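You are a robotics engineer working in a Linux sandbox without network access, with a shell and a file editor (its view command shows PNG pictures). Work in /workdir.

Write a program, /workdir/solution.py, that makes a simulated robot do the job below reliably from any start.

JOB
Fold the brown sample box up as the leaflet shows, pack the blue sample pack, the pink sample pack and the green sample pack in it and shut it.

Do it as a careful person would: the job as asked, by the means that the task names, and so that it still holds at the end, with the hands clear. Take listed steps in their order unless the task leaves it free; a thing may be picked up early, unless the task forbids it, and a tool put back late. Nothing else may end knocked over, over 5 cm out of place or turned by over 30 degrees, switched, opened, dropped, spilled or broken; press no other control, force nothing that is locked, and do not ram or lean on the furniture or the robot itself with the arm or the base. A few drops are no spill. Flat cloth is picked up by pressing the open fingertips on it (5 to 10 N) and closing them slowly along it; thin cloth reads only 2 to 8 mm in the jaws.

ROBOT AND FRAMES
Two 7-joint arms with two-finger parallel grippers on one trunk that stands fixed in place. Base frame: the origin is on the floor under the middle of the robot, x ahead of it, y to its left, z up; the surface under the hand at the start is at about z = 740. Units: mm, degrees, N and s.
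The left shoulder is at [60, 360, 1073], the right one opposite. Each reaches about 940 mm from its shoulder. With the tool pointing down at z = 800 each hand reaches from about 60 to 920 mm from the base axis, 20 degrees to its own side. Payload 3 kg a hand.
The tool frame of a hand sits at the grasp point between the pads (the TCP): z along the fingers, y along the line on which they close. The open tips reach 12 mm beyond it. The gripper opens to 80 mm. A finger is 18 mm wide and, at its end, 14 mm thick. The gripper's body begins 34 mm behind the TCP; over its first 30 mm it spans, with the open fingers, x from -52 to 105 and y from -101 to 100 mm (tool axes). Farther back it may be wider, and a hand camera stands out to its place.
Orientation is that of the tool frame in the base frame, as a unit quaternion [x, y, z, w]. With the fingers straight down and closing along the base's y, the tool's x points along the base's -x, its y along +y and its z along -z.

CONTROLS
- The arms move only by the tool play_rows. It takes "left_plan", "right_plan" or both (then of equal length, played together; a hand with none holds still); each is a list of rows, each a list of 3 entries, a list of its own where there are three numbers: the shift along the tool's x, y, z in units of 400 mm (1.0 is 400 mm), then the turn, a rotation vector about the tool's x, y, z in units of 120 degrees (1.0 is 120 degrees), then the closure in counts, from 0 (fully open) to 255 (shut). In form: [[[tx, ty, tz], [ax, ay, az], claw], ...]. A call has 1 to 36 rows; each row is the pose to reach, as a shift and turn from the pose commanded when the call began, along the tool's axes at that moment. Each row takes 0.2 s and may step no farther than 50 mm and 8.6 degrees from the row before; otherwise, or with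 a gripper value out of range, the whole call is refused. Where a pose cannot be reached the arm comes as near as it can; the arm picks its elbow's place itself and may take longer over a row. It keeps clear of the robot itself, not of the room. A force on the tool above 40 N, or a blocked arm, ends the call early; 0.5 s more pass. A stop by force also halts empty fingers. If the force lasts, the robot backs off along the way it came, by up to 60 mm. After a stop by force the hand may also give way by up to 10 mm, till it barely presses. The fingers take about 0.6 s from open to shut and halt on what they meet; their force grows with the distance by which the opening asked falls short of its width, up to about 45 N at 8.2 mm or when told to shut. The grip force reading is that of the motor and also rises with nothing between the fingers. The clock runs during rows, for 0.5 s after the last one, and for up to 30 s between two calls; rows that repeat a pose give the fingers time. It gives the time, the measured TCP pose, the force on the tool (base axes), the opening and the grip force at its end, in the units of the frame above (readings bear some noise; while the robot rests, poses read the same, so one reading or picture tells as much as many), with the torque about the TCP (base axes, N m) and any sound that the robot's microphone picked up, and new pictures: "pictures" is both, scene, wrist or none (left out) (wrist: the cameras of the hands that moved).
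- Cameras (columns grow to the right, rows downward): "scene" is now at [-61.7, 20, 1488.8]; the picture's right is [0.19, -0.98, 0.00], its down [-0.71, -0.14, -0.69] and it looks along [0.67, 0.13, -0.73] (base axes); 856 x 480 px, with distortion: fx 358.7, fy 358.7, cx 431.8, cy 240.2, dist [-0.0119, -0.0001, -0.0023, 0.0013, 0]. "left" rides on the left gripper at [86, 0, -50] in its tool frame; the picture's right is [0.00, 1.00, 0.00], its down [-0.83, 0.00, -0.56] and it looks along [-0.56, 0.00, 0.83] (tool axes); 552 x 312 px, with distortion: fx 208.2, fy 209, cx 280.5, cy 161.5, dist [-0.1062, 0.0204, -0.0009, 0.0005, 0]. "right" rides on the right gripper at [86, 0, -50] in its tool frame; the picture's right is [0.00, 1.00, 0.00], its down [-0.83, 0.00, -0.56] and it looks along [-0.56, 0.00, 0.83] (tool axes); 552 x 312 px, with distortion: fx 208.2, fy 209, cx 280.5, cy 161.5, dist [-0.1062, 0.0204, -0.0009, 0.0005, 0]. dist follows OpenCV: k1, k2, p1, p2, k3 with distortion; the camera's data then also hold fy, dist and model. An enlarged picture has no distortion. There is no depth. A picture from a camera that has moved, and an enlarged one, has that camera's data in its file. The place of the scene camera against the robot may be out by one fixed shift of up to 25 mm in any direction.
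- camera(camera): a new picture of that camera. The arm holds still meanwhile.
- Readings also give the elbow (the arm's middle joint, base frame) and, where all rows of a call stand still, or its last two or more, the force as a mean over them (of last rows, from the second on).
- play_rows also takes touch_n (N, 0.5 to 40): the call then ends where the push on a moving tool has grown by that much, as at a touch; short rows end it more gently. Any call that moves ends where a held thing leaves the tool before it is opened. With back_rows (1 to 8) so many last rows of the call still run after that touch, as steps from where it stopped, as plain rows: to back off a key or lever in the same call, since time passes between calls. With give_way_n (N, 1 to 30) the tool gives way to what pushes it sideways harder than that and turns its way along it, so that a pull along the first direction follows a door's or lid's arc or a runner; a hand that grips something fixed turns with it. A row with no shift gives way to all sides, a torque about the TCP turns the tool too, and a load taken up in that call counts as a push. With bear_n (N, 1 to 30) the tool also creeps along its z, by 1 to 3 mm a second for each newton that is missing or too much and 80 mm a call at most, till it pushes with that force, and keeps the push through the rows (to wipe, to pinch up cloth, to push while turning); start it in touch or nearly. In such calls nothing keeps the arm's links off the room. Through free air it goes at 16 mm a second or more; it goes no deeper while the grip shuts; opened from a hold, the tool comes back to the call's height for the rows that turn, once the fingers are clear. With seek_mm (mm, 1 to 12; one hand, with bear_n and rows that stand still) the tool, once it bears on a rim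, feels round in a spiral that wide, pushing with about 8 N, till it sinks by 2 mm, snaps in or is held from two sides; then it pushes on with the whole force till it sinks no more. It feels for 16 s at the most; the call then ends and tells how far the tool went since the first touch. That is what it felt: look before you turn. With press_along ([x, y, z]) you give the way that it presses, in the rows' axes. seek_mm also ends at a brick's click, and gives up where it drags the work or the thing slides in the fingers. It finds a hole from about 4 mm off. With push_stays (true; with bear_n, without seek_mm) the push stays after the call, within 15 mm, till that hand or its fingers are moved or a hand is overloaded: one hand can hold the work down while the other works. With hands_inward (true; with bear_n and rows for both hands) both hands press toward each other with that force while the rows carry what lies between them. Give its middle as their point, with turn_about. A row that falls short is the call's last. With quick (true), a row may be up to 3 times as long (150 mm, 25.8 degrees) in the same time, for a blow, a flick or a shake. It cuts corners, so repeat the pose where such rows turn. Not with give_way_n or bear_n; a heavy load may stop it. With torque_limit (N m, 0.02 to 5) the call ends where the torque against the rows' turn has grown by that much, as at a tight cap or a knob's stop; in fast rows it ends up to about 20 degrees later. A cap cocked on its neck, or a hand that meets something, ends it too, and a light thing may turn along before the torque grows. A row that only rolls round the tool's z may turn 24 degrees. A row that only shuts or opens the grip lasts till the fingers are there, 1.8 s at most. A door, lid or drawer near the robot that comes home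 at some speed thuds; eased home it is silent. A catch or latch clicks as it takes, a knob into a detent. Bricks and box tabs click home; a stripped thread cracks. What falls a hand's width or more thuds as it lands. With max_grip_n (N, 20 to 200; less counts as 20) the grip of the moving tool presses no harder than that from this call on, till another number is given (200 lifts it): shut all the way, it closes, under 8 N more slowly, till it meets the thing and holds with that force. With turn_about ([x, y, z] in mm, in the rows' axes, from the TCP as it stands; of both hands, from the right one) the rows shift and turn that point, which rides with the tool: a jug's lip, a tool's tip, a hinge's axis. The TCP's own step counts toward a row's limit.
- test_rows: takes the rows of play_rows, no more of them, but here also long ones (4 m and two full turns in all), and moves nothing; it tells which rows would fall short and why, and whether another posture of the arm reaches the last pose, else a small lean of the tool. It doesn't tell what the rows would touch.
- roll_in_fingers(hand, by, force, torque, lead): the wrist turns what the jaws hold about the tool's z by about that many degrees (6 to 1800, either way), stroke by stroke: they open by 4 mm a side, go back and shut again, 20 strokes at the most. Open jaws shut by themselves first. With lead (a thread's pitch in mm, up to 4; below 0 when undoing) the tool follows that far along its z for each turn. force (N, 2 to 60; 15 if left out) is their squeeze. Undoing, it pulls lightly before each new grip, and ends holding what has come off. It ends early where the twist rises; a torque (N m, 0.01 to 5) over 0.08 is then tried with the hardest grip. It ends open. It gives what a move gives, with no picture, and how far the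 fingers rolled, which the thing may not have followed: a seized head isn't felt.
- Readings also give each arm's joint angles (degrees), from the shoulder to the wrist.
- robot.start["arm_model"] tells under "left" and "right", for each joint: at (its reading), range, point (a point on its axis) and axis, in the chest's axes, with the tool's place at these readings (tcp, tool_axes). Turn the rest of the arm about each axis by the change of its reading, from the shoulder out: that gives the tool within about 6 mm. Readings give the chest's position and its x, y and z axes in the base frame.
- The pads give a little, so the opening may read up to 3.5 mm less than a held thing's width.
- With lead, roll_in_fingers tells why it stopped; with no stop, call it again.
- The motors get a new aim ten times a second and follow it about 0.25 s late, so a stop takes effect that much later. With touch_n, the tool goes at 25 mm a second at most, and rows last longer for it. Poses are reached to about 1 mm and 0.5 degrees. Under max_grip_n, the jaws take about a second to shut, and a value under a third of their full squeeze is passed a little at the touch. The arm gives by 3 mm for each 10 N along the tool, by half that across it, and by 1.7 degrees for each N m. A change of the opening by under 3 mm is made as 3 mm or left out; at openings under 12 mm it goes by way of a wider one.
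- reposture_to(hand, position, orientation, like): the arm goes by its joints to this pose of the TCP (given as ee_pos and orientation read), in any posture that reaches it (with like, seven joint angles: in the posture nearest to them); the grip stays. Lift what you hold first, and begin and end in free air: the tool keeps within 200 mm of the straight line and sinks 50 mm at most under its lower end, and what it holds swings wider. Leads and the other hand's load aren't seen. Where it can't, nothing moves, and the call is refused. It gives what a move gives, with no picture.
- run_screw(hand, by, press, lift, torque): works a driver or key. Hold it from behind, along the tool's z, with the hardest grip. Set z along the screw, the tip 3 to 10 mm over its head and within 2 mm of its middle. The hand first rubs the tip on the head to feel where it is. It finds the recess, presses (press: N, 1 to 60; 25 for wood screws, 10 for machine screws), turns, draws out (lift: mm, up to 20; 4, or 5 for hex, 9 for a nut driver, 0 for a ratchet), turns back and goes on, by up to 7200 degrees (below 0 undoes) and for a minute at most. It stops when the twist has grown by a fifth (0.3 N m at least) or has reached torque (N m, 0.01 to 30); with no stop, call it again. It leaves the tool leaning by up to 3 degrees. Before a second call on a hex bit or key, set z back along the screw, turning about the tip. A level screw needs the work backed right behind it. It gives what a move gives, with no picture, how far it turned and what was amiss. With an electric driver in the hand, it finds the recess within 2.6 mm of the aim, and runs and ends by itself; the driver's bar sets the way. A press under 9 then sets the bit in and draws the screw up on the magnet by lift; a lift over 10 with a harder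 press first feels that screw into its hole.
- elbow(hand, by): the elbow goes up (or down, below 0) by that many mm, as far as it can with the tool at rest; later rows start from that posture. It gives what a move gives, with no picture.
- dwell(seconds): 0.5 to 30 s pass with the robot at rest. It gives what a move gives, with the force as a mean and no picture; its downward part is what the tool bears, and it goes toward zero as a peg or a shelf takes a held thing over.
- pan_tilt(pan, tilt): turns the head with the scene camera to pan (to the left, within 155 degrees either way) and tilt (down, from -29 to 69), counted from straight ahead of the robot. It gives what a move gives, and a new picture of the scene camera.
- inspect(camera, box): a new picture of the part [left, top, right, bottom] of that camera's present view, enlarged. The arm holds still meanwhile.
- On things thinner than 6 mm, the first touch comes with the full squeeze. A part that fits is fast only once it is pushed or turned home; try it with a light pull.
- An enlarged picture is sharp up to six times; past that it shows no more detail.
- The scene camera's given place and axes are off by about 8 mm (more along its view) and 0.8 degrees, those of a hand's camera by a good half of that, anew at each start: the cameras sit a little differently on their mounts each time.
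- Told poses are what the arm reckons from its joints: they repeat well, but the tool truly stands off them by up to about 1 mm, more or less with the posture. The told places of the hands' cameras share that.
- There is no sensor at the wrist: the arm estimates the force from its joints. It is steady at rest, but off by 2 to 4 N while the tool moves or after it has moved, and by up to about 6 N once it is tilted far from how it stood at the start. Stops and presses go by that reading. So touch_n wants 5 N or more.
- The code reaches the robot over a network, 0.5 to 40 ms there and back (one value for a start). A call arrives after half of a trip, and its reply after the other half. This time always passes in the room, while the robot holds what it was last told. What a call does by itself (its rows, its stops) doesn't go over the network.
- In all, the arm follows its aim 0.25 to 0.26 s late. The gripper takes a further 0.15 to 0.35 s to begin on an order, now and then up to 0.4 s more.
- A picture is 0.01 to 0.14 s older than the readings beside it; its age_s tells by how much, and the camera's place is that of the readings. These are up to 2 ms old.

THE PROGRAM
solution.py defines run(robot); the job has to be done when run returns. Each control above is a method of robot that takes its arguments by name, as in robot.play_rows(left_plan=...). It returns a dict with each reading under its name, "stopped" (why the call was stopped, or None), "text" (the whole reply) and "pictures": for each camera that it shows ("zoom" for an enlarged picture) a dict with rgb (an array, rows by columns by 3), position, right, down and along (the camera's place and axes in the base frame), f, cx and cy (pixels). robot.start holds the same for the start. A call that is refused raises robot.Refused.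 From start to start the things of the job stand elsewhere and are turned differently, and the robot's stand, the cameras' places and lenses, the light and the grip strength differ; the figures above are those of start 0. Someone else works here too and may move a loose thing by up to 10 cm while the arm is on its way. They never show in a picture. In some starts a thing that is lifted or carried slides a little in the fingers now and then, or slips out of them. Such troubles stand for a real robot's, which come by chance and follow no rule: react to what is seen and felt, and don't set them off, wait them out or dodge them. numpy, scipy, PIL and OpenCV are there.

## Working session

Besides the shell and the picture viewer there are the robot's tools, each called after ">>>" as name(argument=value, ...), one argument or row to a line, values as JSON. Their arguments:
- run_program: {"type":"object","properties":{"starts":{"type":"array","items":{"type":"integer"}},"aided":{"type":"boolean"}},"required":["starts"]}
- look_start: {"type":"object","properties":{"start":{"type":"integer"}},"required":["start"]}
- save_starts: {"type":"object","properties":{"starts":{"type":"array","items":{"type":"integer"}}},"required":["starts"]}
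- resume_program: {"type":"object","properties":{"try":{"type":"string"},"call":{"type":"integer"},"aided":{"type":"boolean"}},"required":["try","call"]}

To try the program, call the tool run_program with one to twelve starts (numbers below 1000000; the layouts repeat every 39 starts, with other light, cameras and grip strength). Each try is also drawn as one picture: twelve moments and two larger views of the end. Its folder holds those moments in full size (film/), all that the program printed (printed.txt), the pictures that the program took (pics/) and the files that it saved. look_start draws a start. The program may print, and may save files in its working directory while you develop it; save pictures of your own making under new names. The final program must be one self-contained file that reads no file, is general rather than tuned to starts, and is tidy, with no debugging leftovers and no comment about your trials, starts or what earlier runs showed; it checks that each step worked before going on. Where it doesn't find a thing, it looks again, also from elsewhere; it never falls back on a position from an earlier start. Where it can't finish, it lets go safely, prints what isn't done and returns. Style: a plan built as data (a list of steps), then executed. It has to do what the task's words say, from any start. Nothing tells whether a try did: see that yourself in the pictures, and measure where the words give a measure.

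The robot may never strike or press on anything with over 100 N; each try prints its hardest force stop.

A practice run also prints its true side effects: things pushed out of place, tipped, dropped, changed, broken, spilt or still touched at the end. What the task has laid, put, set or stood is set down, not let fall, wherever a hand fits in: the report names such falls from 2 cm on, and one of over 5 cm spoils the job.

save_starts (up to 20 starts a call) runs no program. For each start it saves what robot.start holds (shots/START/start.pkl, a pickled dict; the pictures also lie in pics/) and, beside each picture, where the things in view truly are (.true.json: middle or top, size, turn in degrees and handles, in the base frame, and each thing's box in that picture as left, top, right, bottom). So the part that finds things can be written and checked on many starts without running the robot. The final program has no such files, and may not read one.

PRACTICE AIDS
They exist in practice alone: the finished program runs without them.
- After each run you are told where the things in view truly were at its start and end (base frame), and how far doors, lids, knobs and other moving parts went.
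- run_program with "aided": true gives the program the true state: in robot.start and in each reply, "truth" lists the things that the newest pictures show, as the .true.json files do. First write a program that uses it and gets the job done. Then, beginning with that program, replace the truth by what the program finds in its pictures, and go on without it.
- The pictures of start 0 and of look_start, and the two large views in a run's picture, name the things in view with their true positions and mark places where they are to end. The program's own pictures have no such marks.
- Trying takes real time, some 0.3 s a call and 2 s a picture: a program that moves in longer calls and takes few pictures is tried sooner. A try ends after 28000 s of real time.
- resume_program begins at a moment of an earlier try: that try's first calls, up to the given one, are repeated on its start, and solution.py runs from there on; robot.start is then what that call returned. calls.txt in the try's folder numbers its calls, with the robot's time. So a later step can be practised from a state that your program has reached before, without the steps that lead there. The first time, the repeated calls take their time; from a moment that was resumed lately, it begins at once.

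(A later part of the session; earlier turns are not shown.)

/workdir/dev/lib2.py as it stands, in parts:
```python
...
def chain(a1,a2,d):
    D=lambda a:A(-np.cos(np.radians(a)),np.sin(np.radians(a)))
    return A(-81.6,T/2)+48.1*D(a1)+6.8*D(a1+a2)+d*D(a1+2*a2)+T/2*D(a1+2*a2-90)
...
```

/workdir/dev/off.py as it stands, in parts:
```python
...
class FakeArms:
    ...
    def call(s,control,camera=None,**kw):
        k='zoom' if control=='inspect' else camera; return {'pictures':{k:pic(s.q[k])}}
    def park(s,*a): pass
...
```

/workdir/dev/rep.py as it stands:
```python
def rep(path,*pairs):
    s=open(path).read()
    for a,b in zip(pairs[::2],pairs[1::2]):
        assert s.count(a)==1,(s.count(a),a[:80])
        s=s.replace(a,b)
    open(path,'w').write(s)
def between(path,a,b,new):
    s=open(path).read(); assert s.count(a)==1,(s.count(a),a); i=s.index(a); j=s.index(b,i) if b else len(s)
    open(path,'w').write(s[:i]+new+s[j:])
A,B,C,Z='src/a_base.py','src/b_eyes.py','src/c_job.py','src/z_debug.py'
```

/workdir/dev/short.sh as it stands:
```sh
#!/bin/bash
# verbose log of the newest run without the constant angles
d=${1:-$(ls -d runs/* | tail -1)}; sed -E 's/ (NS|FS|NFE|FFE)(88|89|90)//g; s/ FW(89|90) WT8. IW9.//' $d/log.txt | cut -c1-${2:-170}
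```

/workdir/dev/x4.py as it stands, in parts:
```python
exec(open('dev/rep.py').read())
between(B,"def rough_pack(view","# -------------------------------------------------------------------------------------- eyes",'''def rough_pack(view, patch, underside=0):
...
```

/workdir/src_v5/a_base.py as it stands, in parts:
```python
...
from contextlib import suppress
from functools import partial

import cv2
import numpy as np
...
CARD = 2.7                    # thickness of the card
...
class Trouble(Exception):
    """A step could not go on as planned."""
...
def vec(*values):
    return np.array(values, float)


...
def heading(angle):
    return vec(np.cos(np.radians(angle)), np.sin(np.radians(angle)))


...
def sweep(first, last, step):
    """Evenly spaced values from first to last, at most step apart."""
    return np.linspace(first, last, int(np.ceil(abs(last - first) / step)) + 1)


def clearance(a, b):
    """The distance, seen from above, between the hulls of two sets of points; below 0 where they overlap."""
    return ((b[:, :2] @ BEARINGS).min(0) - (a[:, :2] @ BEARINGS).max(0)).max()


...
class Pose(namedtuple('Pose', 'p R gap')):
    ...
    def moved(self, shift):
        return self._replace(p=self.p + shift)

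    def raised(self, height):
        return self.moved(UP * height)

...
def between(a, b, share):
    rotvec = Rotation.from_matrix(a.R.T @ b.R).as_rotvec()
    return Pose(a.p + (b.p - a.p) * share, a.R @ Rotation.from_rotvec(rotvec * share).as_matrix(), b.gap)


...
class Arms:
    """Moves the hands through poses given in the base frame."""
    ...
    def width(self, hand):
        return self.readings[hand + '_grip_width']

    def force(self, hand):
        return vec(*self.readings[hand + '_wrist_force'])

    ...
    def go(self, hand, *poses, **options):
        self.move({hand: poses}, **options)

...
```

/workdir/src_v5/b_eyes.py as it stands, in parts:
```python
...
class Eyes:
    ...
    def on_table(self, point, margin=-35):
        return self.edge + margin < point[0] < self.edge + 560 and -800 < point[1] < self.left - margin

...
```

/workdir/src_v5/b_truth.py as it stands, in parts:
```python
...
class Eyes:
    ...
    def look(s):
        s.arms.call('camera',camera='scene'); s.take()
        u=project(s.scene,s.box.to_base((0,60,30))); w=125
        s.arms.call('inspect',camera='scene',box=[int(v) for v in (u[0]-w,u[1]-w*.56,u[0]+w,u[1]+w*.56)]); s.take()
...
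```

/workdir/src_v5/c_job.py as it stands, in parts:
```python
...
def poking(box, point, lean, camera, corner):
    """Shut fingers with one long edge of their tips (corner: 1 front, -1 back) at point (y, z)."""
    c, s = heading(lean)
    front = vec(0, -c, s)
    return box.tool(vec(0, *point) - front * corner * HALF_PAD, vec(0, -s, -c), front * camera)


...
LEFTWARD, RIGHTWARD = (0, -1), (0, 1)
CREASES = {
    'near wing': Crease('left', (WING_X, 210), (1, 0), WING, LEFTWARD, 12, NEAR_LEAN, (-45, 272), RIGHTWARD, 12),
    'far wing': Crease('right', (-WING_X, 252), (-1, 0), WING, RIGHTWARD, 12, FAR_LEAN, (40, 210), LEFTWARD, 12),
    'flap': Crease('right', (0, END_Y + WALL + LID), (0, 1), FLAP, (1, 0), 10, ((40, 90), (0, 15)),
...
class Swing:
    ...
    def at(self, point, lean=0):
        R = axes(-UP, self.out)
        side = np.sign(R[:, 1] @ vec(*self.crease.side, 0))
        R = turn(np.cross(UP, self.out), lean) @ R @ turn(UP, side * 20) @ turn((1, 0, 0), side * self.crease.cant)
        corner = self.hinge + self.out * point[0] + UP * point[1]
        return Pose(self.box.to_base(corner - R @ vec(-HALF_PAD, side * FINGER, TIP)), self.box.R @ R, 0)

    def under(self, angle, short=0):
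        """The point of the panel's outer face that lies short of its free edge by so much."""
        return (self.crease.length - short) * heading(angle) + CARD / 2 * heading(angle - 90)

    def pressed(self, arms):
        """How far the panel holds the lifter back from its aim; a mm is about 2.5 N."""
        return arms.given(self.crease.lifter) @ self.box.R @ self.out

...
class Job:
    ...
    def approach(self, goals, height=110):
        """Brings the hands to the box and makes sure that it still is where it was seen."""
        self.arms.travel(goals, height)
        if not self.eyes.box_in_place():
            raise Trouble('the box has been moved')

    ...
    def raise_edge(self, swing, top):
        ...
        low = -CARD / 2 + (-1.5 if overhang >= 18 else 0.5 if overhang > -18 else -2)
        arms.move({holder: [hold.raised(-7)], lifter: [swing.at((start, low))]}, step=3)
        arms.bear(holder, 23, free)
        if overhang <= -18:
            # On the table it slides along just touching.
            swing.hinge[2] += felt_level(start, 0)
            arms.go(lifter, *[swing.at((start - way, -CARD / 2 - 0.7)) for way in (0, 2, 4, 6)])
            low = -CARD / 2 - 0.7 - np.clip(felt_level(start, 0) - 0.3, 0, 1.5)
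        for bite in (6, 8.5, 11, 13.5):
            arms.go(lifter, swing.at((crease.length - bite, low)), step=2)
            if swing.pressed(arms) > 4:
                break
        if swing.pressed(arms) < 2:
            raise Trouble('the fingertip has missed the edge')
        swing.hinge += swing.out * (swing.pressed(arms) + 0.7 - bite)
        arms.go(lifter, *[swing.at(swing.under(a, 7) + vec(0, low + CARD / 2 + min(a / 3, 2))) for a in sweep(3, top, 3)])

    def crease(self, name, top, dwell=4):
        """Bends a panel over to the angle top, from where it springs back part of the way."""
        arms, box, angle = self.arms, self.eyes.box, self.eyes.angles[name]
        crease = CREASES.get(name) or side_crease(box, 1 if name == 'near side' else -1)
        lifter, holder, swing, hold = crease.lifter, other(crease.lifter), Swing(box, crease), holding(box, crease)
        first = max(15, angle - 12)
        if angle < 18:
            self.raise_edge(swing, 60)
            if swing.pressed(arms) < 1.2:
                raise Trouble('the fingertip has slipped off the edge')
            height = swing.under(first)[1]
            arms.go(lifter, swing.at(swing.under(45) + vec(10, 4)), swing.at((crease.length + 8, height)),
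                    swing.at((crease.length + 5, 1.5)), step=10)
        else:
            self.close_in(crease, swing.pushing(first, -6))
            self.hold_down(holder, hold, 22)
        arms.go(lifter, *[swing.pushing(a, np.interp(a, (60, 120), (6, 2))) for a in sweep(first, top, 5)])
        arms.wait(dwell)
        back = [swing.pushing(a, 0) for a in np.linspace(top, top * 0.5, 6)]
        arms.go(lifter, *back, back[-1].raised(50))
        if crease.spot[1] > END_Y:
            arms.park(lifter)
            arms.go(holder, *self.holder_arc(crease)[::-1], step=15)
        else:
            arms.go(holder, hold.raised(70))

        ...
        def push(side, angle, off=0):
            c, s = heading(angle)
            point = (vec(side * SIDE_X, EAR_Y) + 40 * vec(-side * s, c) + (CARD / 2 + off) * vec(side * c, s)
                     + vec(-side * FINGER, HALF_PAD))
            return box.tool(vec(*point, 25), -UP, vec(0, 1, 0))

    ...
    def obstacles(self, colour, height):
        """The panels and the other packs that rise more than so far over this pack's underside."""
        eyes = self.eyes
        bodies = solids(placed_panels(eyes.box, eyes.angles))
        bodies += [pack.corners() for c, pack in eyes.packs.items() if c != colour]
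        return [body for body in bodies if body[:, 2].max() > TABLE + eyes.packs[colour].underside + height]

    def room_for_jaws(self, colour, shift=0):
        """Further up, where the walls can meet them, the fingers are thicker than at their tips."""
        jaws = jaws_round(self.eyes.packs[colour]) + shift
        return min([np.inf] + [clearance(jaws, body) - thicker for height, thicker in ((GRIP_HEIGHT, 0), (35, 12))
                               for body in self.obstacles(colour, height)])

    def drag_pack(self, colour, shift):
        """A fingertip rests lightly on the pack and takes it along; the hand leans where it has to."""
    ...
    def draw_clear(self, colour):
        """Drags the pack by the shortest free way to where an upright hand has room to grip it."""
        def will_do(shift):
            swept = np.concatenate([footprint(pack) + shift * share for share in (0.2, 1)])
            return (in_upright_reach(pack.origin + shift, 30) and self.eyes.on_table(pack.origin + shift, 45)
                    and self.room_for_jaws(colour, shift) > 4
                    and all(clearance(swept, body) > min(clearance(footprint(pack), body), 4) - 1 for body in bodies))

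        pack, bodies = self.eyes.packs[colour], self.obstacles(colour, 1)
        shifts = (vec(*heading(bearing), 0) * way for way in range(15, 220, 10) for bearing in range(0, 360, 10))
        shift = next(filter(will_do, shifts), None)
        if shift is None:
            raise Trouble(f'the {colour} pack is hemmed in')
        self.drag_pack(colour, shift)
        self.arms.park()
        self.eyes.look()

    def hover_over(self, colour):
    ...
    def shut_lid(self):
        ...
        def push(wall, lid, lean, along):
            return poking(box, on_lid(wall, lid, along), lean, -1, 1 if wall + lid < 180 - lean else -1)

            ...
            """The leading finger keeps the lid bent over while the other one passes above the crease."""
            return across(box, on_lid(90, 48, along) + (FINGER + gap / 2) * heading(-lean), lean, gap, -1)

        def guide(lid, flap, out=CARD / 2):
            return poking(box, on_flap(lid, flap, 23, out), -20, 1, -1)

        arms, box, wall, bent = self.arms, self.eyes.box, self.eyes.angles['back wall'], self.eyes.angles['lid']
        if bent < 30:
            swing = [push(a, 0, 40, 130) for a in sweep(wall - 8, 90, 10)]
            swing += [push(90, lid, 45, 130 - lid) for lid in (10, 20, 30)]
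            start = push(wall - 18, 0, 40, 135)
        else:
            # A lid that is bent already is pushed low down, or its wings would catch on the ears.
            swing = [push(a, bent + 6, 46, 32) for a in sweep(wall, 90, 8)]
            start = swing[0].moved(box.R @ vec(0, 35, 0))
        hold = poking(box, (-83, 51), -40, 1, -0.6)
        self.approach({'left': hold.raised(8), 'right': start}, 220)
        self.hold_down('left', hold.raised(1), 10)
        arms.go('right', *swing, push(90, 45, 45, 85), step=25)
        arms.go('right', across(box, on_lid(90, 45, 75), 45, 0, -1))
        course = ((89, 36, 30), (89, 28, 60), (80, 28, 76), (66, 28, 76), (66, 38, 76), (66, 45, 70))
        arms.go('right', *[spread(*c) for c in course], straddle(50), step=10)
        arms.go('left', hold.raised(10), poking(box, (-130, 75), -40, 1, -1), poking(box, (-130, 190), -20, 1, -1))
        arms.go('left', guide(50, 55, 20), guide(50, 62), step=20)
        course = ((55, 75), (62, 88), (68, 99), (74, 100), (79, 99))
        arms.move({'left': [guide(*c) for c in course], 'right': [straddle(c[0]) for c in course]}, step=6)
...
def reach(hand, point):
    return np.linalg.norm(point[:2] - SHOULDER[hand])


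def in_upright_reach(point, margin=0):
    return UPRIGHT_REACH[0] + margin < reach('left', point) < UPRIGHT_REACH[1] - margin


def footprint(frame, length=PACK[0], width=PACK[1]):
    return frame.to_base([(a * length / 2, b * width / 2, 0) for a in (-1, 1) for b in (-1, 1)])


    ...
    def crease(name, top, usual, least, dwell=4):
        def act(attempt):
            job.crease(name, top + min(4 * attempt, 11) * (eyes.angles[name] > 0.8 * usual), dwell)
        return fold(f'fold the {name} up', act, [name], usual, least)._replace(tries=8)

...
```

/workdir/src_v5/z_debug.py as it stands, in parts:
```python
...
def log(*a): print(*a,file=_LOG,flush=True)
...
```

```bash
cd /workdir && python3 - <<'E'
exec(open('dev/rep.py').read())
rep(C,"""        for bite in (6, 8.5, 11, 13.5):
            arms.go(lifter, swing.at((crease.length - bite, low)), step=2)
            if swing.pressed(arms) > 4:
                break
""","""        for bite in range(4, 15, 2):
            arms.go(lifter, swing.at((crease.length - bite, low)), step=2)
            if swing.pressed(arms) > 3.6:
                break
""",
"""        arms.go(lifter, *[swing.at(swing.under(a, 7) + vec(0, low + CARD / 2 + min(a / 3, 2))) for a in sweep(3, top, 3)])
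""","""        # Until the crease has given way, a harder press would let the fingertip ride over the edge.
        arms.go(lifter, *[swing.at(swing.under(a, np.interp(a, (18, 33), (4.8, 7))) + vec(0, low + CARD / 2 + min(a / 3, 2)))
                          for a in sweep(3, top, 3)])
""",
"(-45, 272), RIGHTWARD, 12)","(-45, 272), RIGHTWARD, 16)",
"(40, 210), LEFTWARD, 12)","(40, 210), LEFTWARD, 16)",
"""            arms.park(lifter)
            arms.go(holder, *self.holder_arc""","""            arms.go(lifter, arms.aim[lifter].moved(box.R @ vec(*np.negative(crease.away), 1) * 80))
            arms.park(lifter)
            arms.go(holder, *self.holder_arc""",
"""            swing = [push(a, 0, 40, 130) for a in sweep(wall - 8, 90, 10)]
            swing += [push(90, lid, 45, 130 - lid) for lid in (10, 20, 30)]
            start = push(wall - 18, 0, 40, 135)
""","""            swing = [push(a, 0, 40, 130) for a in sweep(max(wall - 18, 5), 90, 10)]
            swing += [push(90, lid, 45, 130 - lid) for lid in (10, 20, 30)]
""",
"""            start = swing[0].moved(box.R @ vec(0, 35, 0))
        hold = poking(box, (-83, 51), -40, 1, -0.6)
        self.approach({'left': hold.raised(8), 'right': start}, 220)
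""","""        hold = poking(box, (-83, 51), -40, 1, -0.6)
        self.approach({'left': hold.raised(8), 'right': swing[0].moved(box.R @ vec(0, 40, 0))}, 220)
""",
"""        def will_do(shift):
            swept = np.concatenate([footprint(pack) + shift * share for share in (0.2, 1)])
            return (in_upright_reach(pack.origin + shift, 30) and self.eyes.on_table(pack.origin + shift, 45)
                    and self.room_for_jaws(colour, shift) > 4
                    and all(clearance(swept, body) > min(clearance(footprint(pack), body), 4) - 1 for body in bodies))

        pack, bodies = self.eyes.packs[colour], self.obstacles(colour, 1)
        shifts = (vec(*heading(bearing), 0) * way for way in range(15, 220, 10) for bearing in range(0, 360, 10))
        shift = next(filter(will_do, shifts), None)
        if shift is None:
            raise Trouble(f'the {colour} pack is hemmed in')
        self.drag_pack(colour, shift)
        self.arms.park()
        self.eyes.look()
""","""        def shifts(step, turn_by):
            around = (vec(*heading(a), 0) * way for way in range(15, 300, step) for a in range(0, 360, turn_by))
            return [shift for shift in around if self.eyes.on_table(pack.origin + shift, 45)]

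        def free(a, b, margin):
            swept = np.concatenate([footprint(pack) + a + (b - a) * share for share in (0.2, 1)])
            return all(clearance(swept, body) > min(room, margin) - 1 for body, room in bodies)

        pack = self.eyes.packs[colour]
        bodies = [(body, clearance(footprint(pack), body)) for body in self.obstacles(colour, 1)]
        goals = [shift for shift in shifts(10, 10)
                 if in_upright_reach(pack.origin + shift, 30) and self.room_for_jaws(colour, shift) > 4]
        straight = (goal for goal in goals if free(0, goal, 4))
        corners = (shift for shift in shifts(30, 15)[::-1]
                   if reach('left', pack.origin + shift) < reach('left', pack.origin) and free(0, shift, 10)
                   and any(free(shift, goal, 10) for goal in goals[::3]))
        shift = next(chain(straight, corners), None)
        if shift is None:
            raise Trouble(f'the {colour} pack is hemmed in')
        self.drag_pack(colour, shift)
        self.arms.park()
        self.eyes.look()
""")
rep(A,"from functools import partial\n","from functools import partial\nfrom itertools import chain\n")
E
grep -v '^      ' runs/091_start51/log.txt | sed -E 's/ (NS|FS|NFE|FFE)(88|89|90)//g' | grep -A3 "pack the" | cut -c1-220 | head -12;  grep -A40 "roll the inner" runs/091_start41/log.txt | sed -E 's/ (NBE|FBE)[0-9]+//g' | cut -c1-190 | head -42
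```

```text
319 t644 pack the blue pack 
    ok box(601,-40,180) NBE88 FBE88 FW89 WT83 IW96 NW92 FW91 F54 BW32  b(-39,2,12,-90) p(-266,-54,9,65) g(-170,-171,9,-90) err(2.4,-0.8,-0.4) 
336 t670 pack the pink pack 
   TROUBLE the pink pack is hemmed in
340 t673 pack the pink pack #2 <- box(601,-40,180) NBE88 FBE88 FW89 WT83 IW96 NW92 FW91 F54 BW32 err(2.1,-0.8,-0.4)  b(-39,2,12,-90) p(-266,-54,9,65) g(-170,-171,9,-90)
   TROUBLE the pink pack is hemmed in
344 t676 pack the pink pack #3 <- box(601,-40,180) NBE88 FBE88 FW89 WT83 IW96 NW92 FW91 F54 BW32 err(2.1,-0.8,-0.4)  b(-39,2,12,-90) p(-266,-54,9,65) g(-170,-171,9,-90)
   TROUBLE the pink pack is hemmed in
348 t678 pack the pink pack #4 <- box(601,-40,180) NBE88 FBE88 FW89 WT83 IW96 NW92 FW91 F54 BW32 err(2.1,-0.8,-0.4)  b(-39,2,12,-90) p(-266,-54,9,65) g(-170,-171,9,-90)
   TROUBLE the pink pack is hemmed in
352 t681 pack the pink pack #5 <- box(601,-40,180) NBE88 FBE88 FW89 WT83 IW96 NW92 FW91 F54 BW32 err(2.1,-0.8,-0.4)  b(-39,2,12,-90) p(-266,-54,9,65) g(-170,-171,9,-90)
   TROUBLE the pink pack is hemmed in
127 t247 roll the inner wall over 
      128 L[-44.5 -226.8 87.7] f[0.7 0.2 1.1] w43.9 g0 R[93.6 52.9 76.8] f[-1.2 0.8 -1.1] w29.9 g0 box(524,-40,179) NS78 FS78 NFE80 FFE79 FW22
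      130 L[-44.9 -226.7 37.7] f[2.1 0.7 0.4] w43.9 g0 R[93.9 52.7 36.8] f[-0.0 0.2 0.0] w29.9 g0 box(524,-40,179) NS78 FS78 NFE80 FFE79 FW22
      131 R[93.8 52.7 36.9] f[-0.0 0.9 0.2] w2.6 g38 box(524,-40,179) NS87 FS78 NFE80 FFE79 FW22
      132 R[93.9 52.7 36.9] f[0.5 2.4 8.2] w2.6 g38 box(524,-40,179) NS87 FS78 NFE80 FFE79 FW22
      133 L[-45.4 -64.6 59.0] f[1.9 -1.7 14.1] w44.2 g1 box(525,-66,178,t1) NS86 FS86 NFE106 FFE107 FW91 WT74 IW8
   ! 134 stopped in row 5 (left hand): the force on the tool passed its limit a : 1, the hardest at 51 N
      134 L[-45.5 -58.3 63.0] f[3.1 -0.8 4.8] w34.1 g1 box(526,-67,177,t1) NS88 FS87 NFE94 FFE98 FW91 WT77 IW7
   TROUBLE stopped in row 5 (left hand): the force on the tool passed its limit at 51 N (the readings are from after the stop); the commanded pose is now the measured one
      135 L[-44.6 -68.6 119.7] f[0.8 1.0 -1.9] w13.0 g0 box(525,-65,178,t1) NS87 FS80 NFE85 FFE79 FW48 WT40
      136 R[92.0 53.2 30.9] f[-0.9 1.8 0.2] w32.5 g0 box(526,-65,178) NS79 FS80 NFE80 FFE79 FW48 WT40
      137 R[94.4 67.7 88.7] f[-0.4 1.2 -0.9] w32.5 g0 box(526,-65,178) NS79 FS80 NFE80 FFE79 FW48 WT40
      138 L[63.5 -539.5 193.0] f[0.8 0.6 0.1] w13.0 g0 box(526,-65,178) NS79 FS80 NFE80 FFE79 FW48 WT40
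      139 R[45.7 458.8 193.7] f[-0.5 0.5 -1.2] w32.5 g0 box(526,-65,178) NS79 FS80 NFE80 FFE79 FW48 WT40
143 t277 roll the inner wall over #2 <- box(526,-65,178) NS79 FS80 NFE80 FFE79 FW48 WT40 err(1.1,0.2,0.3) FW-11
      144 L[-44.4 -91.9 89.0] f[-0.4 0.2 0.4] w70.2 g0 R[92.8 52.6 76.5] f[-1.9 2.3 -0.7] w29.6 g0 box(526,-65,178) NS79 FS80 NFE80 FFE79 FW48 WT40
      146 L[-44.5 -92.4 39.2] f[1.4 -0.4 -0.2] w70.2 g0 R[93.8 52.7 36.8] f[-1.0 1.1 -0.7] w29.6 g0 box(521,-103,177) NS79 FS80 NFE80 FFE63 FW21 WT39
      147 R[93.7 53.2 36.4] f[0.1 2.5 -0.6] w2.6 g38 box(526,-104,178) NS87 FS80 NFE80 FFE63 FW22 WT38
      148 R[93.4 53.6 35.5] f[-0.6 1.8 2.2] w2.6 g38 box(526,-104,178) NS87 FS80 NFE80 FFE63 FW21 WT38
   ! 149 stopped in row 23 (left hand): the held thing left the tool; the comma : 1, the hardest at 51 N
      149 L[-47.3 -79.3 36.0] f[1.2 0.5 1.0] w12.2 g0 box(526,-108,177) NS87 FS74 NFE80 FFE46 FW16 WT70 IW4
      150 L[-46.9 -79.1 33.4] f[-0.9 -5.0 4.1] w12.7 g2 box(526,-109,177) NS87 FS74 NFE80 FFE46 FW12 WT73 IW5
      151 L[-47.4 -80.9 32.1] f[-3.4 -7.5 5.5] w8.6 g4 box(525,-110,176) NS87 FS74 NFE80 FFE44 FW11 WT73 IW4
      152 L[-47.6 -81.1 22.7] f[-1.2 -10.6 17.2] w9.1 g7 box(525,-110,176) NS87 FS74 NFE80 FFE43 WT83 IW5
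      153 L[-47.7 -81.0 22.6] f[2.5 -12.5 26.0] w9.4 g6 box(525,-110,176) NS87 FS74 NFE80 FFE43 WT83 IW5
      154 L[-47.9 -80.3 22.8] f[4.4 -14.0 30.4] w9.6 g9 box(525,-111,176) NS87 FS73 NFE80 FFE43 WT84 IW5
      155 L[-48.1 -80.3 22.8] f[3.7 -12.3 30.0] w9.6 g8 box(525,-111,176) NS87 FS73 NFE80 FFE43 WT84 IW5
      156 L[-48.2 -76.2 22.6] f[2.8 -4.6 30.0] w16.1 g1 box(525,-111,176) NS87 FS73 NFE80 FFE46 WT85 IW8
      157 L[-45.8 -79.2 25.1] f[-0.0 -2.8 0.1] w16.1 g1 box(526,-109,176) NS87 FS73 NFE80 FFE47 FW2 WT80 IW7
      158 L[-45.1 -78.2 24.8] f[1.0 -2.1 0.1] w40.0 g0 box(526,-109,177) NS87 FS73 NFE80 FFE58 FW2 WT79 IW6
      159 L[-45.0 -78.1 88.9] f[3.3 -1.2 -1.4] w40.0 g0 box(526,-106,177) NS87 FS73 NFE80 FFE63 FW24 WT48
      160 R[93.6 55.0 35.6] f[-0.1 1.0 0.5] w29.6 g0 box(526,-106,177) NS79 FS73 NFE80 FFE63 FW23 WT48
      161 R[94.1 94.8 105.1] f[-0.8 0.8 -1.9] w29.6 g0 box(526,-106,177) NS79 FS73 NFE80 FFE63 FW23 WT48
      162 L[75.2 -562.8 184.4] f[1.3 1.1 -0.8] w40.0 g0 R[49.5 439.8 191.6] f[-1.7 0.5 -0.9] w29.6 g0 box(526,-106,177) NS79 FS73 NFE80 FFE63 FW23 WT48
166 t324 NEED# put the blank back <- box(526,-106,177) NS79 FS73 NFE80 FFE63 FW23 WT48 err(1.9,-1.8,0.1) FS+6 FFE+15
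      167 R[99.1 -0.8 78.7] f[-0.8 1.5 -1.0] w29.6 g0 box(526,-106,177) NS79 FS73 NFE80 FFE63 FW23 WT48
      169 R[99.0 -0.0 37.9] f[-1.2 1.5 0.2] w29.6 g0 box(526,-106,177) NS79 FS73 NFE80 FFE63 FW23 WT48
      170 R[98.9 -0.0 37.9] f[-1.7 1.5 0.0] w2.6 g37 box(528,-107,177) NS78 FS73 NFE80 FFE63 FW23 WT48
      171 R[108.2 -62.4 38.7] f[-0.3 1.6 -0.2] w2.6 g38 box(521,-40,180) NS78 FS73 NFE80 FFE63 FW23 WT48
      172 R[108.1 -62.5 39.2] f[-1.1 0.6 -0.6] w30.7 g0 box(522,-40,180) NS78 FS73 NFE80 FFE63 FW23 WT48
      173 R[107.9 -62.0 89.1] f[-0.9 1.1 -0.5] w30.7 g0 box(522,-40,180) NS78 FS73 NFE80 FFE63 FW23 WT48
      174 R[38.5 395.2 189.5] f[-1.2 0.6 -0.9] w30.7 g0 box(522,-40,180) NS78 FS73 NFE80 FFE63 FW23 WT48
```

```bash
cd /workdir && for r in runs/091_* runs/081_*; do grep -A7 "roll the inner wall over $" $r/log.txt | grep "^      [0-9]* L\[-4" | sed -n '3,4p' | sed -E 's/ (NBE|FBE|NS|FS)[0-9]+//g' | cut -c7-130 | tr '\n' '|' ; grep -B1 "roll the inner wall over $" $r/log.txt | head -1 | grep -o "box([0-9,-]*)\|err.*" | tr '\n' ' '; echo; done | cut -c1-270; ./mr 091_start41 126 'roll the inner' "SPLIT=[9,40]; UNTIL='click'"
```

```text
154 L[-45.8 -65.6 56.5] f[-1.8 -1.4 7.4] w43.7 g0 box(609,-46,177) NFE98 FFE100 FW91 WT76 IW15|155 L[-44.5 -74.6 35.9] f[1.2 3.3 5.8] w14.8 g8 box(608,-43,178) NFE90 FFE90 FW89 WT77 IW92|box(609,-41,179) err(-2.2,-0.5,0.1)  
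133 L[-45.4 -64.6 59.0] f[1.9 -1.7 14.1] w44.2 g1 box(525,-66,178,t1) NFE106 FFE107 FW91 WT74 IW8|134 L[-45.5 -58.3 63.0] f[3.1 -0.8 4.8] w34.1 g1 box(526,-67,177,t1) NFE94 FFE98 FW91 WT77 IW7|box(524,-40,179) err(0.9,0.0,0.2)  
189 L[-45.3 -65.2 56.1] f[-2.6 -0.7 4.8] w43.7 g0 box(571,-45,178) NFE97 FFE100 FW91 WT76 IW17|190 L[-44.5 -74.9 34.9] f[2.8 1.4 2.7] w14.8 g8 box(569,-43,179) NFE90 FFE90 FW89 WT76 IW93|box(568,-41,180) err(0.1,-1.2,-0.3)  
184 L[-45.9 -65.0 56.4] f[-0.9 2.2 6.0] w44.0 g1 box(569,-42,176) NFE99 FFE101 FW91 WT75 IW16|185 L[-44.8 -74.6 36.6] f[0.6 2.8 6.0] w14.6 g7 box(568,-41,177) NFE90 FFE90 FW89 WT76 IW93|box(568,-38,178) err(-1.6,-1.2,0.4)  
167 L[-45.4 -64.9 56.2] f[-0.7 -2.0 5.8] w43.9 g0 box(571,-46,176) NFE98 FFE102 FW91 WT76 IW15|168 L[-44.3 -75.8 34.2] f[0.4 1.4 5.0] w15.0 g9 box(569,-43,178) NFE90 FFE90 FW89 WT76 IW94|box(568,-41,179) err(0.1,-2.0,-0.5)  
182 L[-45.4 -64.7 55.7] f[0.3 -1.0 5.0] w44.4 g0 box(523,-49,177) NFE98 FFE100 FW91 WT76 IW16|183 L[-44.7 -73.6 36.6] f[0.3 4.6 8.7] w14.1 g10 box(522,-47,177) NFE90 FFE90 FW89 WT76 IW94|box(523,-45,178) err(-2.5,0.6,0.5)  
155 L[-45.5 -64.5 56.5] f[1.1 1.9 7.4] w44.0 g1 box(575,-43,178) NFE96 FFE100 FW90 WT77 IW15|156 L[-44.6 -74.9 34.8] f[4.4 1.9 5.0] w14.4 g9 box(574,-40,179) NFE90 FFE90 FW89 WT76 IW94|box(573,-40,180) err(0.2,0.8,-0.2)  
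211 L[-45.5 -64.5 55.4] f[-1.6 0.2 5.5] w43.9 g1 box(566,-44,177) NFE96 FFE100 FW91 WT78 IW15|212 L[-45.2 -72.4 37.3] f[1.0 5.4 9.1] w16.2 g12 box(566,-43,178) NFE90 FFE90 FW89 WT83 IW82|box(565,-40,179) err(-0.5,0.0,0.1)  
139 L[-45.3 -64.9 56.2] f[0.8 -3.0 6.0] w44.1 g0 box(576,-43,178) NFE98 FFE101 FW91 WT76 IW16|140 L[-44.9 -73.6 37.5] f[3.0 3.1 7.6] w13.3 g14 box(576,-43,179) NFE90 FFE90 FW89 WT74 IW96|box(573,-41,180) err(0.6,0.6,-0.1)  
186 L[-45.7 -64.7 56.2] f[-2.5 -0.0 6.1] w44.5 g1 box(580,-43,178) NFE97 FFE101 FW91 WT76 IW15|187 L[-43.8 -74.9 34.6] f[0.9 2.1 4.2] w15.3 g7 box(578,-39,179) NFE90 FFE90 FW89 WT78 IW91|box(575,-38,180) err(1.9,-0.2,-0.3)  
189 L[-45.4 -64.6 55.8] f[-1.6 -0.3 4.4] w44.3 g1 box(442,-44,178) NFE96 FFE102 FW90 WT77 IW15|190 L[-43.8 -75.1 33.7] f[0.7 3.3 0.9] w13.6 g5 box(439,-42,179) NFE90 FFE90 FW89 WT73 IW99|box(437,-42,179) err(2.8,2.4,-0.1)  
231 L[-46.0 -64.8 57.0] f[0.8 -0.9 8.8] w44.4 g1 box(629,-30,174) NFE103 FFE113 FW91 WT77 IW12|232 L[-44.8 -76.1 35.5] f[-0.6 -0.2 0.5] w13.9 g3 box(628,-27,175) NFE90 FFE90 FW89 WT67 IW104|box(628,-27,175) err(0.1,0.4,0.4) FS+12 FBE-5 
185 L[-45.4 -64.8 55.8] f[-1.5 2.3 6.4] w43.8 g1 box(496,-43,177) NFE97 FFE100 FW91 WT75 IW17|186 L[-44.3 -74.2 35.3] f[1.7 4.2 3.7] w15.0 g7 box(495,-41,178) NFE90 FFE90 FW89 WT77 IW92|box(494,-40,179) err(-0.1,0.0,0.0)  
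184 L[-45.7 -64.6 57.0] f[-1.9 -0.0 6.8] w44.5 g1 box(569,-47,178) NFE99 FFE102 FW91 WT75 IW16|185 L[-44.3 -72.5 36.1] f[1.9 3.0 6.7] w15.2 g8 box(568,-44,179) NFE90 FFE90 FW89 WT78 IW90|box(566,-42,180) err(0.0,0.1,-0.2)  
153 L[-45.7 -64.7 55.8] f[-1.2 -0.4 5.3] w44.0 g1 box(571,-44,178) NFE96 FFE100 FW91 WT75 IW17|154 L[-45.0 -74.9 35.8] f[0.5 1.3 5.8] w13.8 g4 box(570,-42,178) NFE90 FFE90 FW89 WT74 IW97|box(569,-41,179) err(-0.5,0.6,0.1)  
132 L[-46.2 -64.6 56.5] f[-1.7 -0.9 7.6] w44.9 g1 box(574,-43,178) NFE97 FFE100 FW91 WT76 IW15|133 L[-44.9 -73.6 36.3] f[2.9 1.5 8.2] w13.9 g10 box(573,-41,179) NFE90 FFE90 FW89 WT75 IW95|box(571,-40,179) err(0.8,0.6,0.5)  
172 L[-45.5 -64.8 55.3] f[-1.2 0.2 5.2] w44.1 g1 box(490,-43,178) NFE95 FFE100 FW91 WT76 IW17|173 L[-44.0 -73.6 36.2] f[0.4 3.9 5.8] w14.7 g8 box(488,-41,179) NFE90 FFE90 FW89 WT78 IW91|box(484,-39,180) err(4.1,1.1,-0.9)  
168 L[-45.7 -64.4 56.2] f[-1.3 0.5 4.5] w43.6 g1 box(584,-46,177) NFE97 FFE102 FW91 WT77 IW14|169 L[-44.7 -75.0 34.3] f[-0.1 1.7 3.5] w13.7 g3 box(581,-42,179) NFE90 FFE90 FW89 WT72 IW100|box(577,-41,179) err(2.8,0.6,0.3)  
185 L[-46.0 -64.4 55.3] f[-0.7 -1.6 5.9] w44.4 g1 box(430,-44,178) NFE96 FFE101 FW91 WT76 IW16|186 L[-45.4 -74.6 35.5] f[3.0 1.6 8.1] w12.9 g13 box(429,-43,179) NFE90 FFE90 FW90 WT72 IW100|box(428,-41,180) err(-0.6,-0.5,-0.0)  
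211 L[-45.7 -65.1 55.7] f[-0.9 -1.2 7.8] w44.4 g1 box(563,-53,177) NFE97 FFE98 FW91 WT76 IW17|212 L[-44.7 -73.9 35.6] f[-0.4 3.2 6.3] w14.4 g8 box(561,-49,179) NFE90 FFE90 FW89 WT76 IW94|box(564,-48,179) err(-3.5,0.4,0.5)  
169 L[-45.8 -64.5 56.4] f[1.2 1.8 6.5] w44.0 g1 box(576,-44,178) NFE98 FFE101 FW91 WT76 IW15|170 L[-44.0 -75.4 34.6] f[3.9 2.5 5.4] w14.4 g6 box(574,-41,180) NFE90 FFE90 FW89 WT75 IW95|box(573,-40,180) err(0.5,-0.4,0.5)  
131 L[-45.4 -64.8 55.3] f[-2.0 0.9 6.8] w43.9 g1 box(502,-45,177) NFE97 FFE100 FW91 WT77 IW16|132 L[-44.7 -73.6 35.6] f[-2.1 4.5 7.0] w14.6 g10 box(501,-43,178) NFE90 FFE90 FW89 WT77 IW92|box(499,-41,179) err(1.5,-0.1,-0.4)  
149 L[-45.7 -64.7 56.0] f[-2.8 1.0 5.9] w44.4 g0 box(569,-47,177) NFE98 FFE101 FW91 WT76 IW14|150 L[-45.9 -73.3 37.9] f[-0.1 4.0 7.6] w14.7 g8 box(568,-47,177) NFE90 FFE90 FW89 WT78 IW90|box(567,-43,179) err(-1.4,-1.4,0.3)  
132 L[-45.6 -64.4 55.8] f[-4.4 -1.7 6.9] w44.5 g1 box(571,-44,177) NFE96 FFE100 FW91 WT77 IW16|133 L[-44.5 -73.1 36.0] f[0.7 4.8 5.1] w14.5 g10 box(570,-41,178) NFE90 FFE90 FW89 WT76 IW93|box(569,-40,179) err(0.1,1.8,0.0)  
state of call 126
```

>>> resume_program(
  try="091_start41",
  call=127,
  aided=true,
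)

```text
start 41: the program ran to its end; ended at 426 s after 112 calls; force stops 3, the hardest at 46 N; side effects: none; picture: runs/096_start41/film.png
truly, at the start (base frame, mm): brown sample box middle [622.0, -61.0, 741.0], turned 176.0 degrees; blue sample pack middle [504.0, 286.0, 749.0], turned -129.0 degrees; brown sample box inside top [622.0, -63.0, 743.0], turned 176.0 degrees; pink sample pack middle [654.0, 263.0, 749.0], turned -16.0 degrees; green sample pack middle [780.0, 136.0, 749.0], turned -33.0 degrees; brown sample box right back ear middle [499.0, -157.0, 741.0], turned to 0.0 degrees (shut 90.0, open 0.0); brown sample box back wall middle [614.0, -167.0, 741.0], turned to -0.0 degrees (shut 90.0, open 0.0); brown sample box right side middle [507.0, -52.0, 741.0], turned to 0.0 degrees (shut 90.0, open 0.0); brown sample box right lid wing middle [501.0, -262.0, 741.0], turned to 0.0 degrees (shut 90.0, open 0.0); brown sample box lid middle [606.0, -267.0, 741.0], turned to 0.0 degrees (shut 90.0, open 0.0); brown sample box right front ear middle [515.0, 55.0, 741.0], turned to -0.0 degrees (shut 90.0, open 0.0); brown sample box left back ear middle [729.0, -175.0, 741.0], turned to 0.0 degrees (shut 90.0, open 0.0); brown sample box inner wall middle [634.0, 98.0, 741.0], turned to 0.0 degrees (shut 90.0, open 0.0); brown sample box front wall middle [630.0, 44.0, 741.0], turned to -0.0 degrees (shut 90.0, open 0.0); brown sample box lid flap middle [599.0, -363.0, 741.0], turned to 0.0 degrees (shut 90.0, open 0.0); brown sample box left lid wing middle [711.0, -278.0, 741.0], turned to 0.0 degrees (shut 90.0, open 0.0)
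truly, at the end (base frame, mm): brown sample box middle [532.0, -45.0, 741.0], turned 178.0 degrees; blue sample pack middle [504.0, 286.0, 749.0], turned -129.0 degrees; brown sample box inside top [532.0, -47.0, 743.0], turned 178.0 degrees; pink sample pack middle [654.0, 263.0, 749.0], turned -16.0 degrees; green sample pack middle [780.0, 136.0, 749.0], turned -33.0 degrees; brown sample box lid flap middle [521.0, -347.0, 742.0], turned to 0.1 degrees (shut 90.0, open 0.0); brown sample box right lid wing middle [419.0, -250.0, 741.0], turned to -0.0 degrees (shut 90.0, open 0.0); brown sample box lid middle [525.0, -251.0, 741.0], turned to -0.0 degrees (shut 90.0, open 0.0); brown sample box left lid wing middle [630.0, -258.0, 742.0], turned to 0.6 degrees (shut 90.0, open 0.0); brown sample box back wall middle [528.0, -151.0, 741.0], turned to 0.0 degrees (shut 90.0, open 0.0); brown sample box right back ear middle [459.0, -126.0, 770.0], turned to 78.5 degrees (shut 90.0, open 0.0); brown sample box left back ear middle [599.0, -131.0, 770.0], turned to 79.1 degrees (shut 90.0, open 0.0); brown sample box inner wall middle [536.0, 77.0, 791.0], turned to 1.4 degrees (shut 90.0, open 0.0)
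truly, parts that move: brown sample box right back ear turns from 90 (shut) to 0 (open) degrees: 0 at the start, -5 to 136.5 on the way, 78.5 at the end; brown sample box back wall turns from 90 (shut) to 0 (open) degrees: -0 at the start, -1.1 to 3.1 on the way, 0 at the end; brown sample box right side turns from 90 (shut) to 0 (open) degrees: 0 at the start, 0 to 136.9 on the way, 79.1 at the end; brown sample box right lid wing turns from 90 (shut) to 0 (open) degrees: 0 at the start, 0 to 0 on the way, -0 at the end; brown sample box lid turns from 90 (shut) to 0 (open) degrees: 0 at the start, -0.2 to 0.8 on the way, -0 at the end; brown sample box right front ear turns from 90 (shut) to 0 (open) degrees: -0 at the start, -5 to 137.5 on the way, 79.6 at the end; brown sample box left back ear turns from 90 (shut) to 0 (open) degrees: 0 at the start, -6.9 to 137.9 on the way, 79.1 at the end; brown sample box inner wall turns from 90 (shut) to 0 (open) degrees: 0 at the start, -2.1 to 12.6 on the way, 1.4 at the end
roll the inner wall over: stopped in row 1 (left hand): the force on the tool passed its limit at 42 N (the readings are from after the stop); the commanded pose is now the measured one
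roll the inner wall over: stopped in row 6 (left hand): the force on the tool passed its limit at 43 N (the readings are from after the stop); the commanded pose is now the measured one
roll the inner wall over: stopped in row 33 (left hand): the force on the tool passed its limit at 46 N (the readings are from after the stop); the commanded pose is now the measured one
Not done: roll the inner wall over; click the tabs in; press the back ears in; raise the back wall; fold the near wing up; fold the far wing up; fold the flap up; set the tray down; set the tray well on the table; pack the blue pack; pack the pink pack; make room for the green pack; pack the green pack; leave room for the wings; shut the lid
```

```bash
cd /workdir && dev/short.sh | sed -E 's/ (NBE|FBE)[0-9]+//g' | head -45
```

```text
edge 442 left 500 station 522 -40 box(524,-40,179)  b(26,-326,9,52) p(-125,-305,9,-15) g(-253,-180,9,-32) err(0.9,0.4,0.2) 
4 t249 roll the inner wall over 
      5 L[-44.9 -226.8 87.7] f[1.4 0.3 0.1] w43.9 g0 R[93.8 52.4 76.8] f[-0.8 1.3 0.0] w29.9 g0 box(524,-40,179) NS78 NFE80 FFE79 FW22
      7 L[-45.0 -226.9 37.8] f[-0.9 0.7 -0.6] w43.9 g0 R[92.8 53.0 37.0] f[-0.1 0.6 -1.8] w29.9 g0 box(524,-40,179) NS78 NFE80 FFE79 FW22
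      8 R[92.7 53.0 37.3] f[-0.3 -0.2 -0.2] w2.6 g38 box(526,-40,179) NS87 NFE80 FFE79 FW22
      9 R[92.8 53.0 37.2] f[0.7 1.1 7.7] w2.6 g38 box(526,-40,179) NS87 NFE80 FFE79 FW22
      10 L[-45.3 -213.6 38.1] f[0.9 -3.1 0.1] w43.4 g0 box(526,-40,179) NS87 NFE80 FFE79 FW22
      11 L[-45.5 -205.9 53.6] f[0.7 -0.8 -0.9] w43.7 g0 box(526,-40,179) NS87 NFE80 FFE79 FW30
      12 L[-45.5 -196.3 67.2] f[1.2 -0.1 -2.3] w43.7 g0 box(526,-40,179) NS87 NFE82 FFE79 FW38 WT3 IW2
      13 L[-44.8 -184.1 79.4] f[-0.1 -2.4 -0.4] w43.7 g0 box(526,-40,179) NS87 NFE84 FFE79 FW46 WT5 IW4
      14 L[-45.0 -170.3 88.7] f[-1.5 -0.2 -1.8] w43.7 g0 box(526,-41,179) NS87 NFE85 FFE79 FW53 WT7 IW6
      15 L[-45.0 -150.6 96.9] f[1.5 0.7 0.0] w43.7 g0 box(527,-57,177,t3) NS86 FS77 NFE85 FFE80 FW53 WT5 IW5
      16 L[-45.0 -132.8 98.8] f[1.4 -2.5 1.7] w43.7 g0 box(525,-59,178,t3) NS86 FS76 NFE86 FFE80 FW61 WT6 IW6 BW3
      17 L[-45.5 -109.7 93.1] f[0.5 -1.3 1.8] w43.7 g0 box(525,-59,178,t3) NS86 FS75 FFE85 FW77 WT6 IW5 BW3
      18 L[-45.2 -100.2 91.8] f[1.6 -1.4 0.8] w43.7 g0 box(525,-59,178,t3) NS86 FS75 FW84 WT6 IW5 BW3
      19 L[-44.9 -93.8 88.0] f[1.0 -1.0 2.5] w43.7 g0 box(525,-59,178,t3) NS86 FS75 FW89 WT6 IW5 BW3
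      20 L[-44.8 -87.0 85.6] f[1.8 -2.5 2.7] w43.7 g0 box(525,-59,178,t3) NS86 FS75 FFE92 FW91 WT12 IW9 BW3
      21 L[-44.9 -80.6 80.8] f[1.6 -1.5 4.9] w43.7 g0 box(525,-59,178,t2) NS86 FS76 NFE92 FFE94 FW91 WT22 IW13 BW2
      22 L[-45.2 -74.6 72.7] f[2.6 -0.8 4.5] w43.7 g0 box(525,-60,178,t1) NS86 FS77 NFE94 FFE99 FW91 WT39 IW13
      23 L[-45.7 -68.2 69.0] f[-0.1 -3.0 3.5] w43.4 g0 box(525,-61,178,t2) NS86 FS79 NFE97 FFE102 FW91 WT51 IW12
      24 L[-46.3 -66.5 63.4] f[1.0 -4.3 6.6] w43.4 g0 box(525,-62,177,t1) NS86 FS80 NFE107 FFE104 FW91 WT57 IW11
      25 L[-46.1 -65.4 59.8] f[2.4 -2.6 10.9] w43.7 g0 box(525,-62,177,t1) NS86 FS84 NFE110 FFE106 FW92 WT68 IW10
      26 L[-46.2 -65.1 59.0] f[1.9 -1.2 15.5] w44.2 g1 box(525,-62,177,t1) NS86 FS86 NFE105 FFE106 FW91 WT74 IW10
      27 L[-46.3 -64.3 60.1] f[5.6 -7.2 24.7] w43.9 g0 box(526,-62,177,t1) NS86 FS86 NFE106 FFE106 FW91 WT74 IW11
      28 L[-46.0 -62.8 59.8] f[8.9 -4.0 29.2] w41.3 g1 box(526,-62,177,t1) NS87 FS87 NFE106 FFE106 FW91 WT78 IW12
   ! 29 stopped in row 1 (left hand): the force on the tool passed its limit a : 1, the hardest at 42 N
      29 L[-46.1 -61.2 62.5] f[2.2 -3.2 4.0] w37.2 g0 box(526,-63,177,t1) NS87 FS87 NFE97 FFE99 FW91 WT76 IW7
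   TROUBLE stopped in row 1 (left hand): the force on the tool passed its limit at 42 N (the readings are from after the stop); the commanded pose is now the measured one
      30 L[-44.9 -71.5 119.2] f[0.8 0.0 0.6] w37.2 g0 box(525,-61,178,t1) NS87 FS80 NFE85 FFE79 FW51 WT41
      31 R[92.4 53.5 31.2] f[-0.4 1.1 -1.4] w32.5 g0 box(526,-61,178) NS79 FS80 NFE80 FFE79 FW51 WT41
      32 R[94.9 68.4 88.9] f[-0.4 1.6 -1.6] w32.5 g0 box(526,-61,178) NS79 FS80 NFE80 FFE79 FW51 WT41
      33 L[-45.5 -70.4 227.4] f[0.5 0.0 -1.2] w37.2 g0 box(526,-61,178) NS79 FS80 NFE80 FFE79 FW51 WT41
      34 L[-9.0 -225.6 229.0] f[1.6 2.4 -1.8] w37.2 g0 box(526,-61,178) NS79 FS80 NFE80 FFE79 FW51 WT41
      35 L[26.8 -382.1 229.5] f[1.4 0.3 -3.7] w37.2 g0 box(526,-61,178) NS79 FS80 NFE80 FFE79 FW51 WT41
      36 L[63.3 -537.4 231.0] f[-1.2 1.0 -0.6] w37.2 g0 box(526,-61,178) NS79 FS80 NFE80 FFE79 FW51 WT41
      37 L[63.2 -537.8 190.8] f[1.4 -0.7 -0.3] w37.2 g0 box(526,-61,178) NS79 FS80 NFE80 FFE79 FW51 WT41
      38 R[95.0 68.8 230.1] f[-0.4 1.4 -1.3] w32.5 g0 box(526,-61,178) NS79 FS80 NFE80 FFE79 FW51 WT41
      39 R[44.8 459.5 230.0] f[-0.5 1.2 -0.2] w32.5 g0 box(526,-61,178) NS79 FS80 NFE80 FFE79 FW51 WT41
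      40 R[45.5 459.5 190.9] f[-1.4 0.1 -0.9] w32.5 g0 box(526,-61,178) NS79 FS80 NFE80 FFE79 FW51 WT41
44 t293 roll the inner wall over #2 <- box(526,-61,178) NS79 FS80 NFE80 FFE79 FW51 WT41 err(1.1,0.2,0.1) FW-4
      45 L[-44.6 -89.3 95.3] f[0.8 0.5 -1.5] w70.2 g0 R[93.3 53.1 76.8] f[-0.7 0.3 -0.7] w29.6 g0 box(526,-61,178) NS79 FS80 NFE80 FFE79 FW51 WT41
      47 L[-44.7 -89.2 44.8] f[2.3 2.9 -0.7] w70.2 g0 R[93.0 53.1 36.2] f[-0.9 0.6 -0.8] w29.6 g0 box(520,-95,177) NS79 FS80 NFE80 FFE73 FW25 WT43
      48 R[93.5 53.4 36.2] f[-1.0 0.9 -0.1] w2.6 g38 box(526,-95,178) NS87 FS80 NFE80 FFE73 FW26 WT43
      49 R[93.7 53.6 35.5] f[-2.1 2.3 5.9] w2.6 g38 box(526,-95,178) NS87 FS80 NFE80 FFE73 FW25 WT43
      50 L[-49.6 -82.6 36.2] f[-4.6 -13.8 6.7] w12.7 g13 box(524,-103,175) FS75 NFE80 FFE43 FW16 WT66 IW-2
```

```bash
cd /workdir && cat > dev/x6.py <<'E'
_mv3=Arms.move
def _dmv3(s,paths,step=45.0,**o):
    if list(paths)==['left'] and len(paths['left'])>15:
        P=list(paths['left']); _mv3(s,{'left':P[:4]},step,**o)
        for a,b in zip(P[3:6],P[4:7]):
            for k in np.linspace(0,1,7)[1:]:
                _mv3(s,{'left':[between(a,b,k)]},step,**o); log('   R',s.force('right'),s.readings['right_gripper_force'],s.width('right'))
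                if 0.4<k<0.6 and a is P[4]: cv2.imwrite('z.png',s.call('inspect',camera='scene',box=_J[0].eyes.window)['pictures']['zoom']['rgb'][...,::-1])
        raise SystemExit
    _mv3(s,paths,step,**o)
Arms.move=_dmv3
E
./mr 091_start41 126 'roll the inner' "$(cat dev/x6.py)"
```

```text
state of call 126
```

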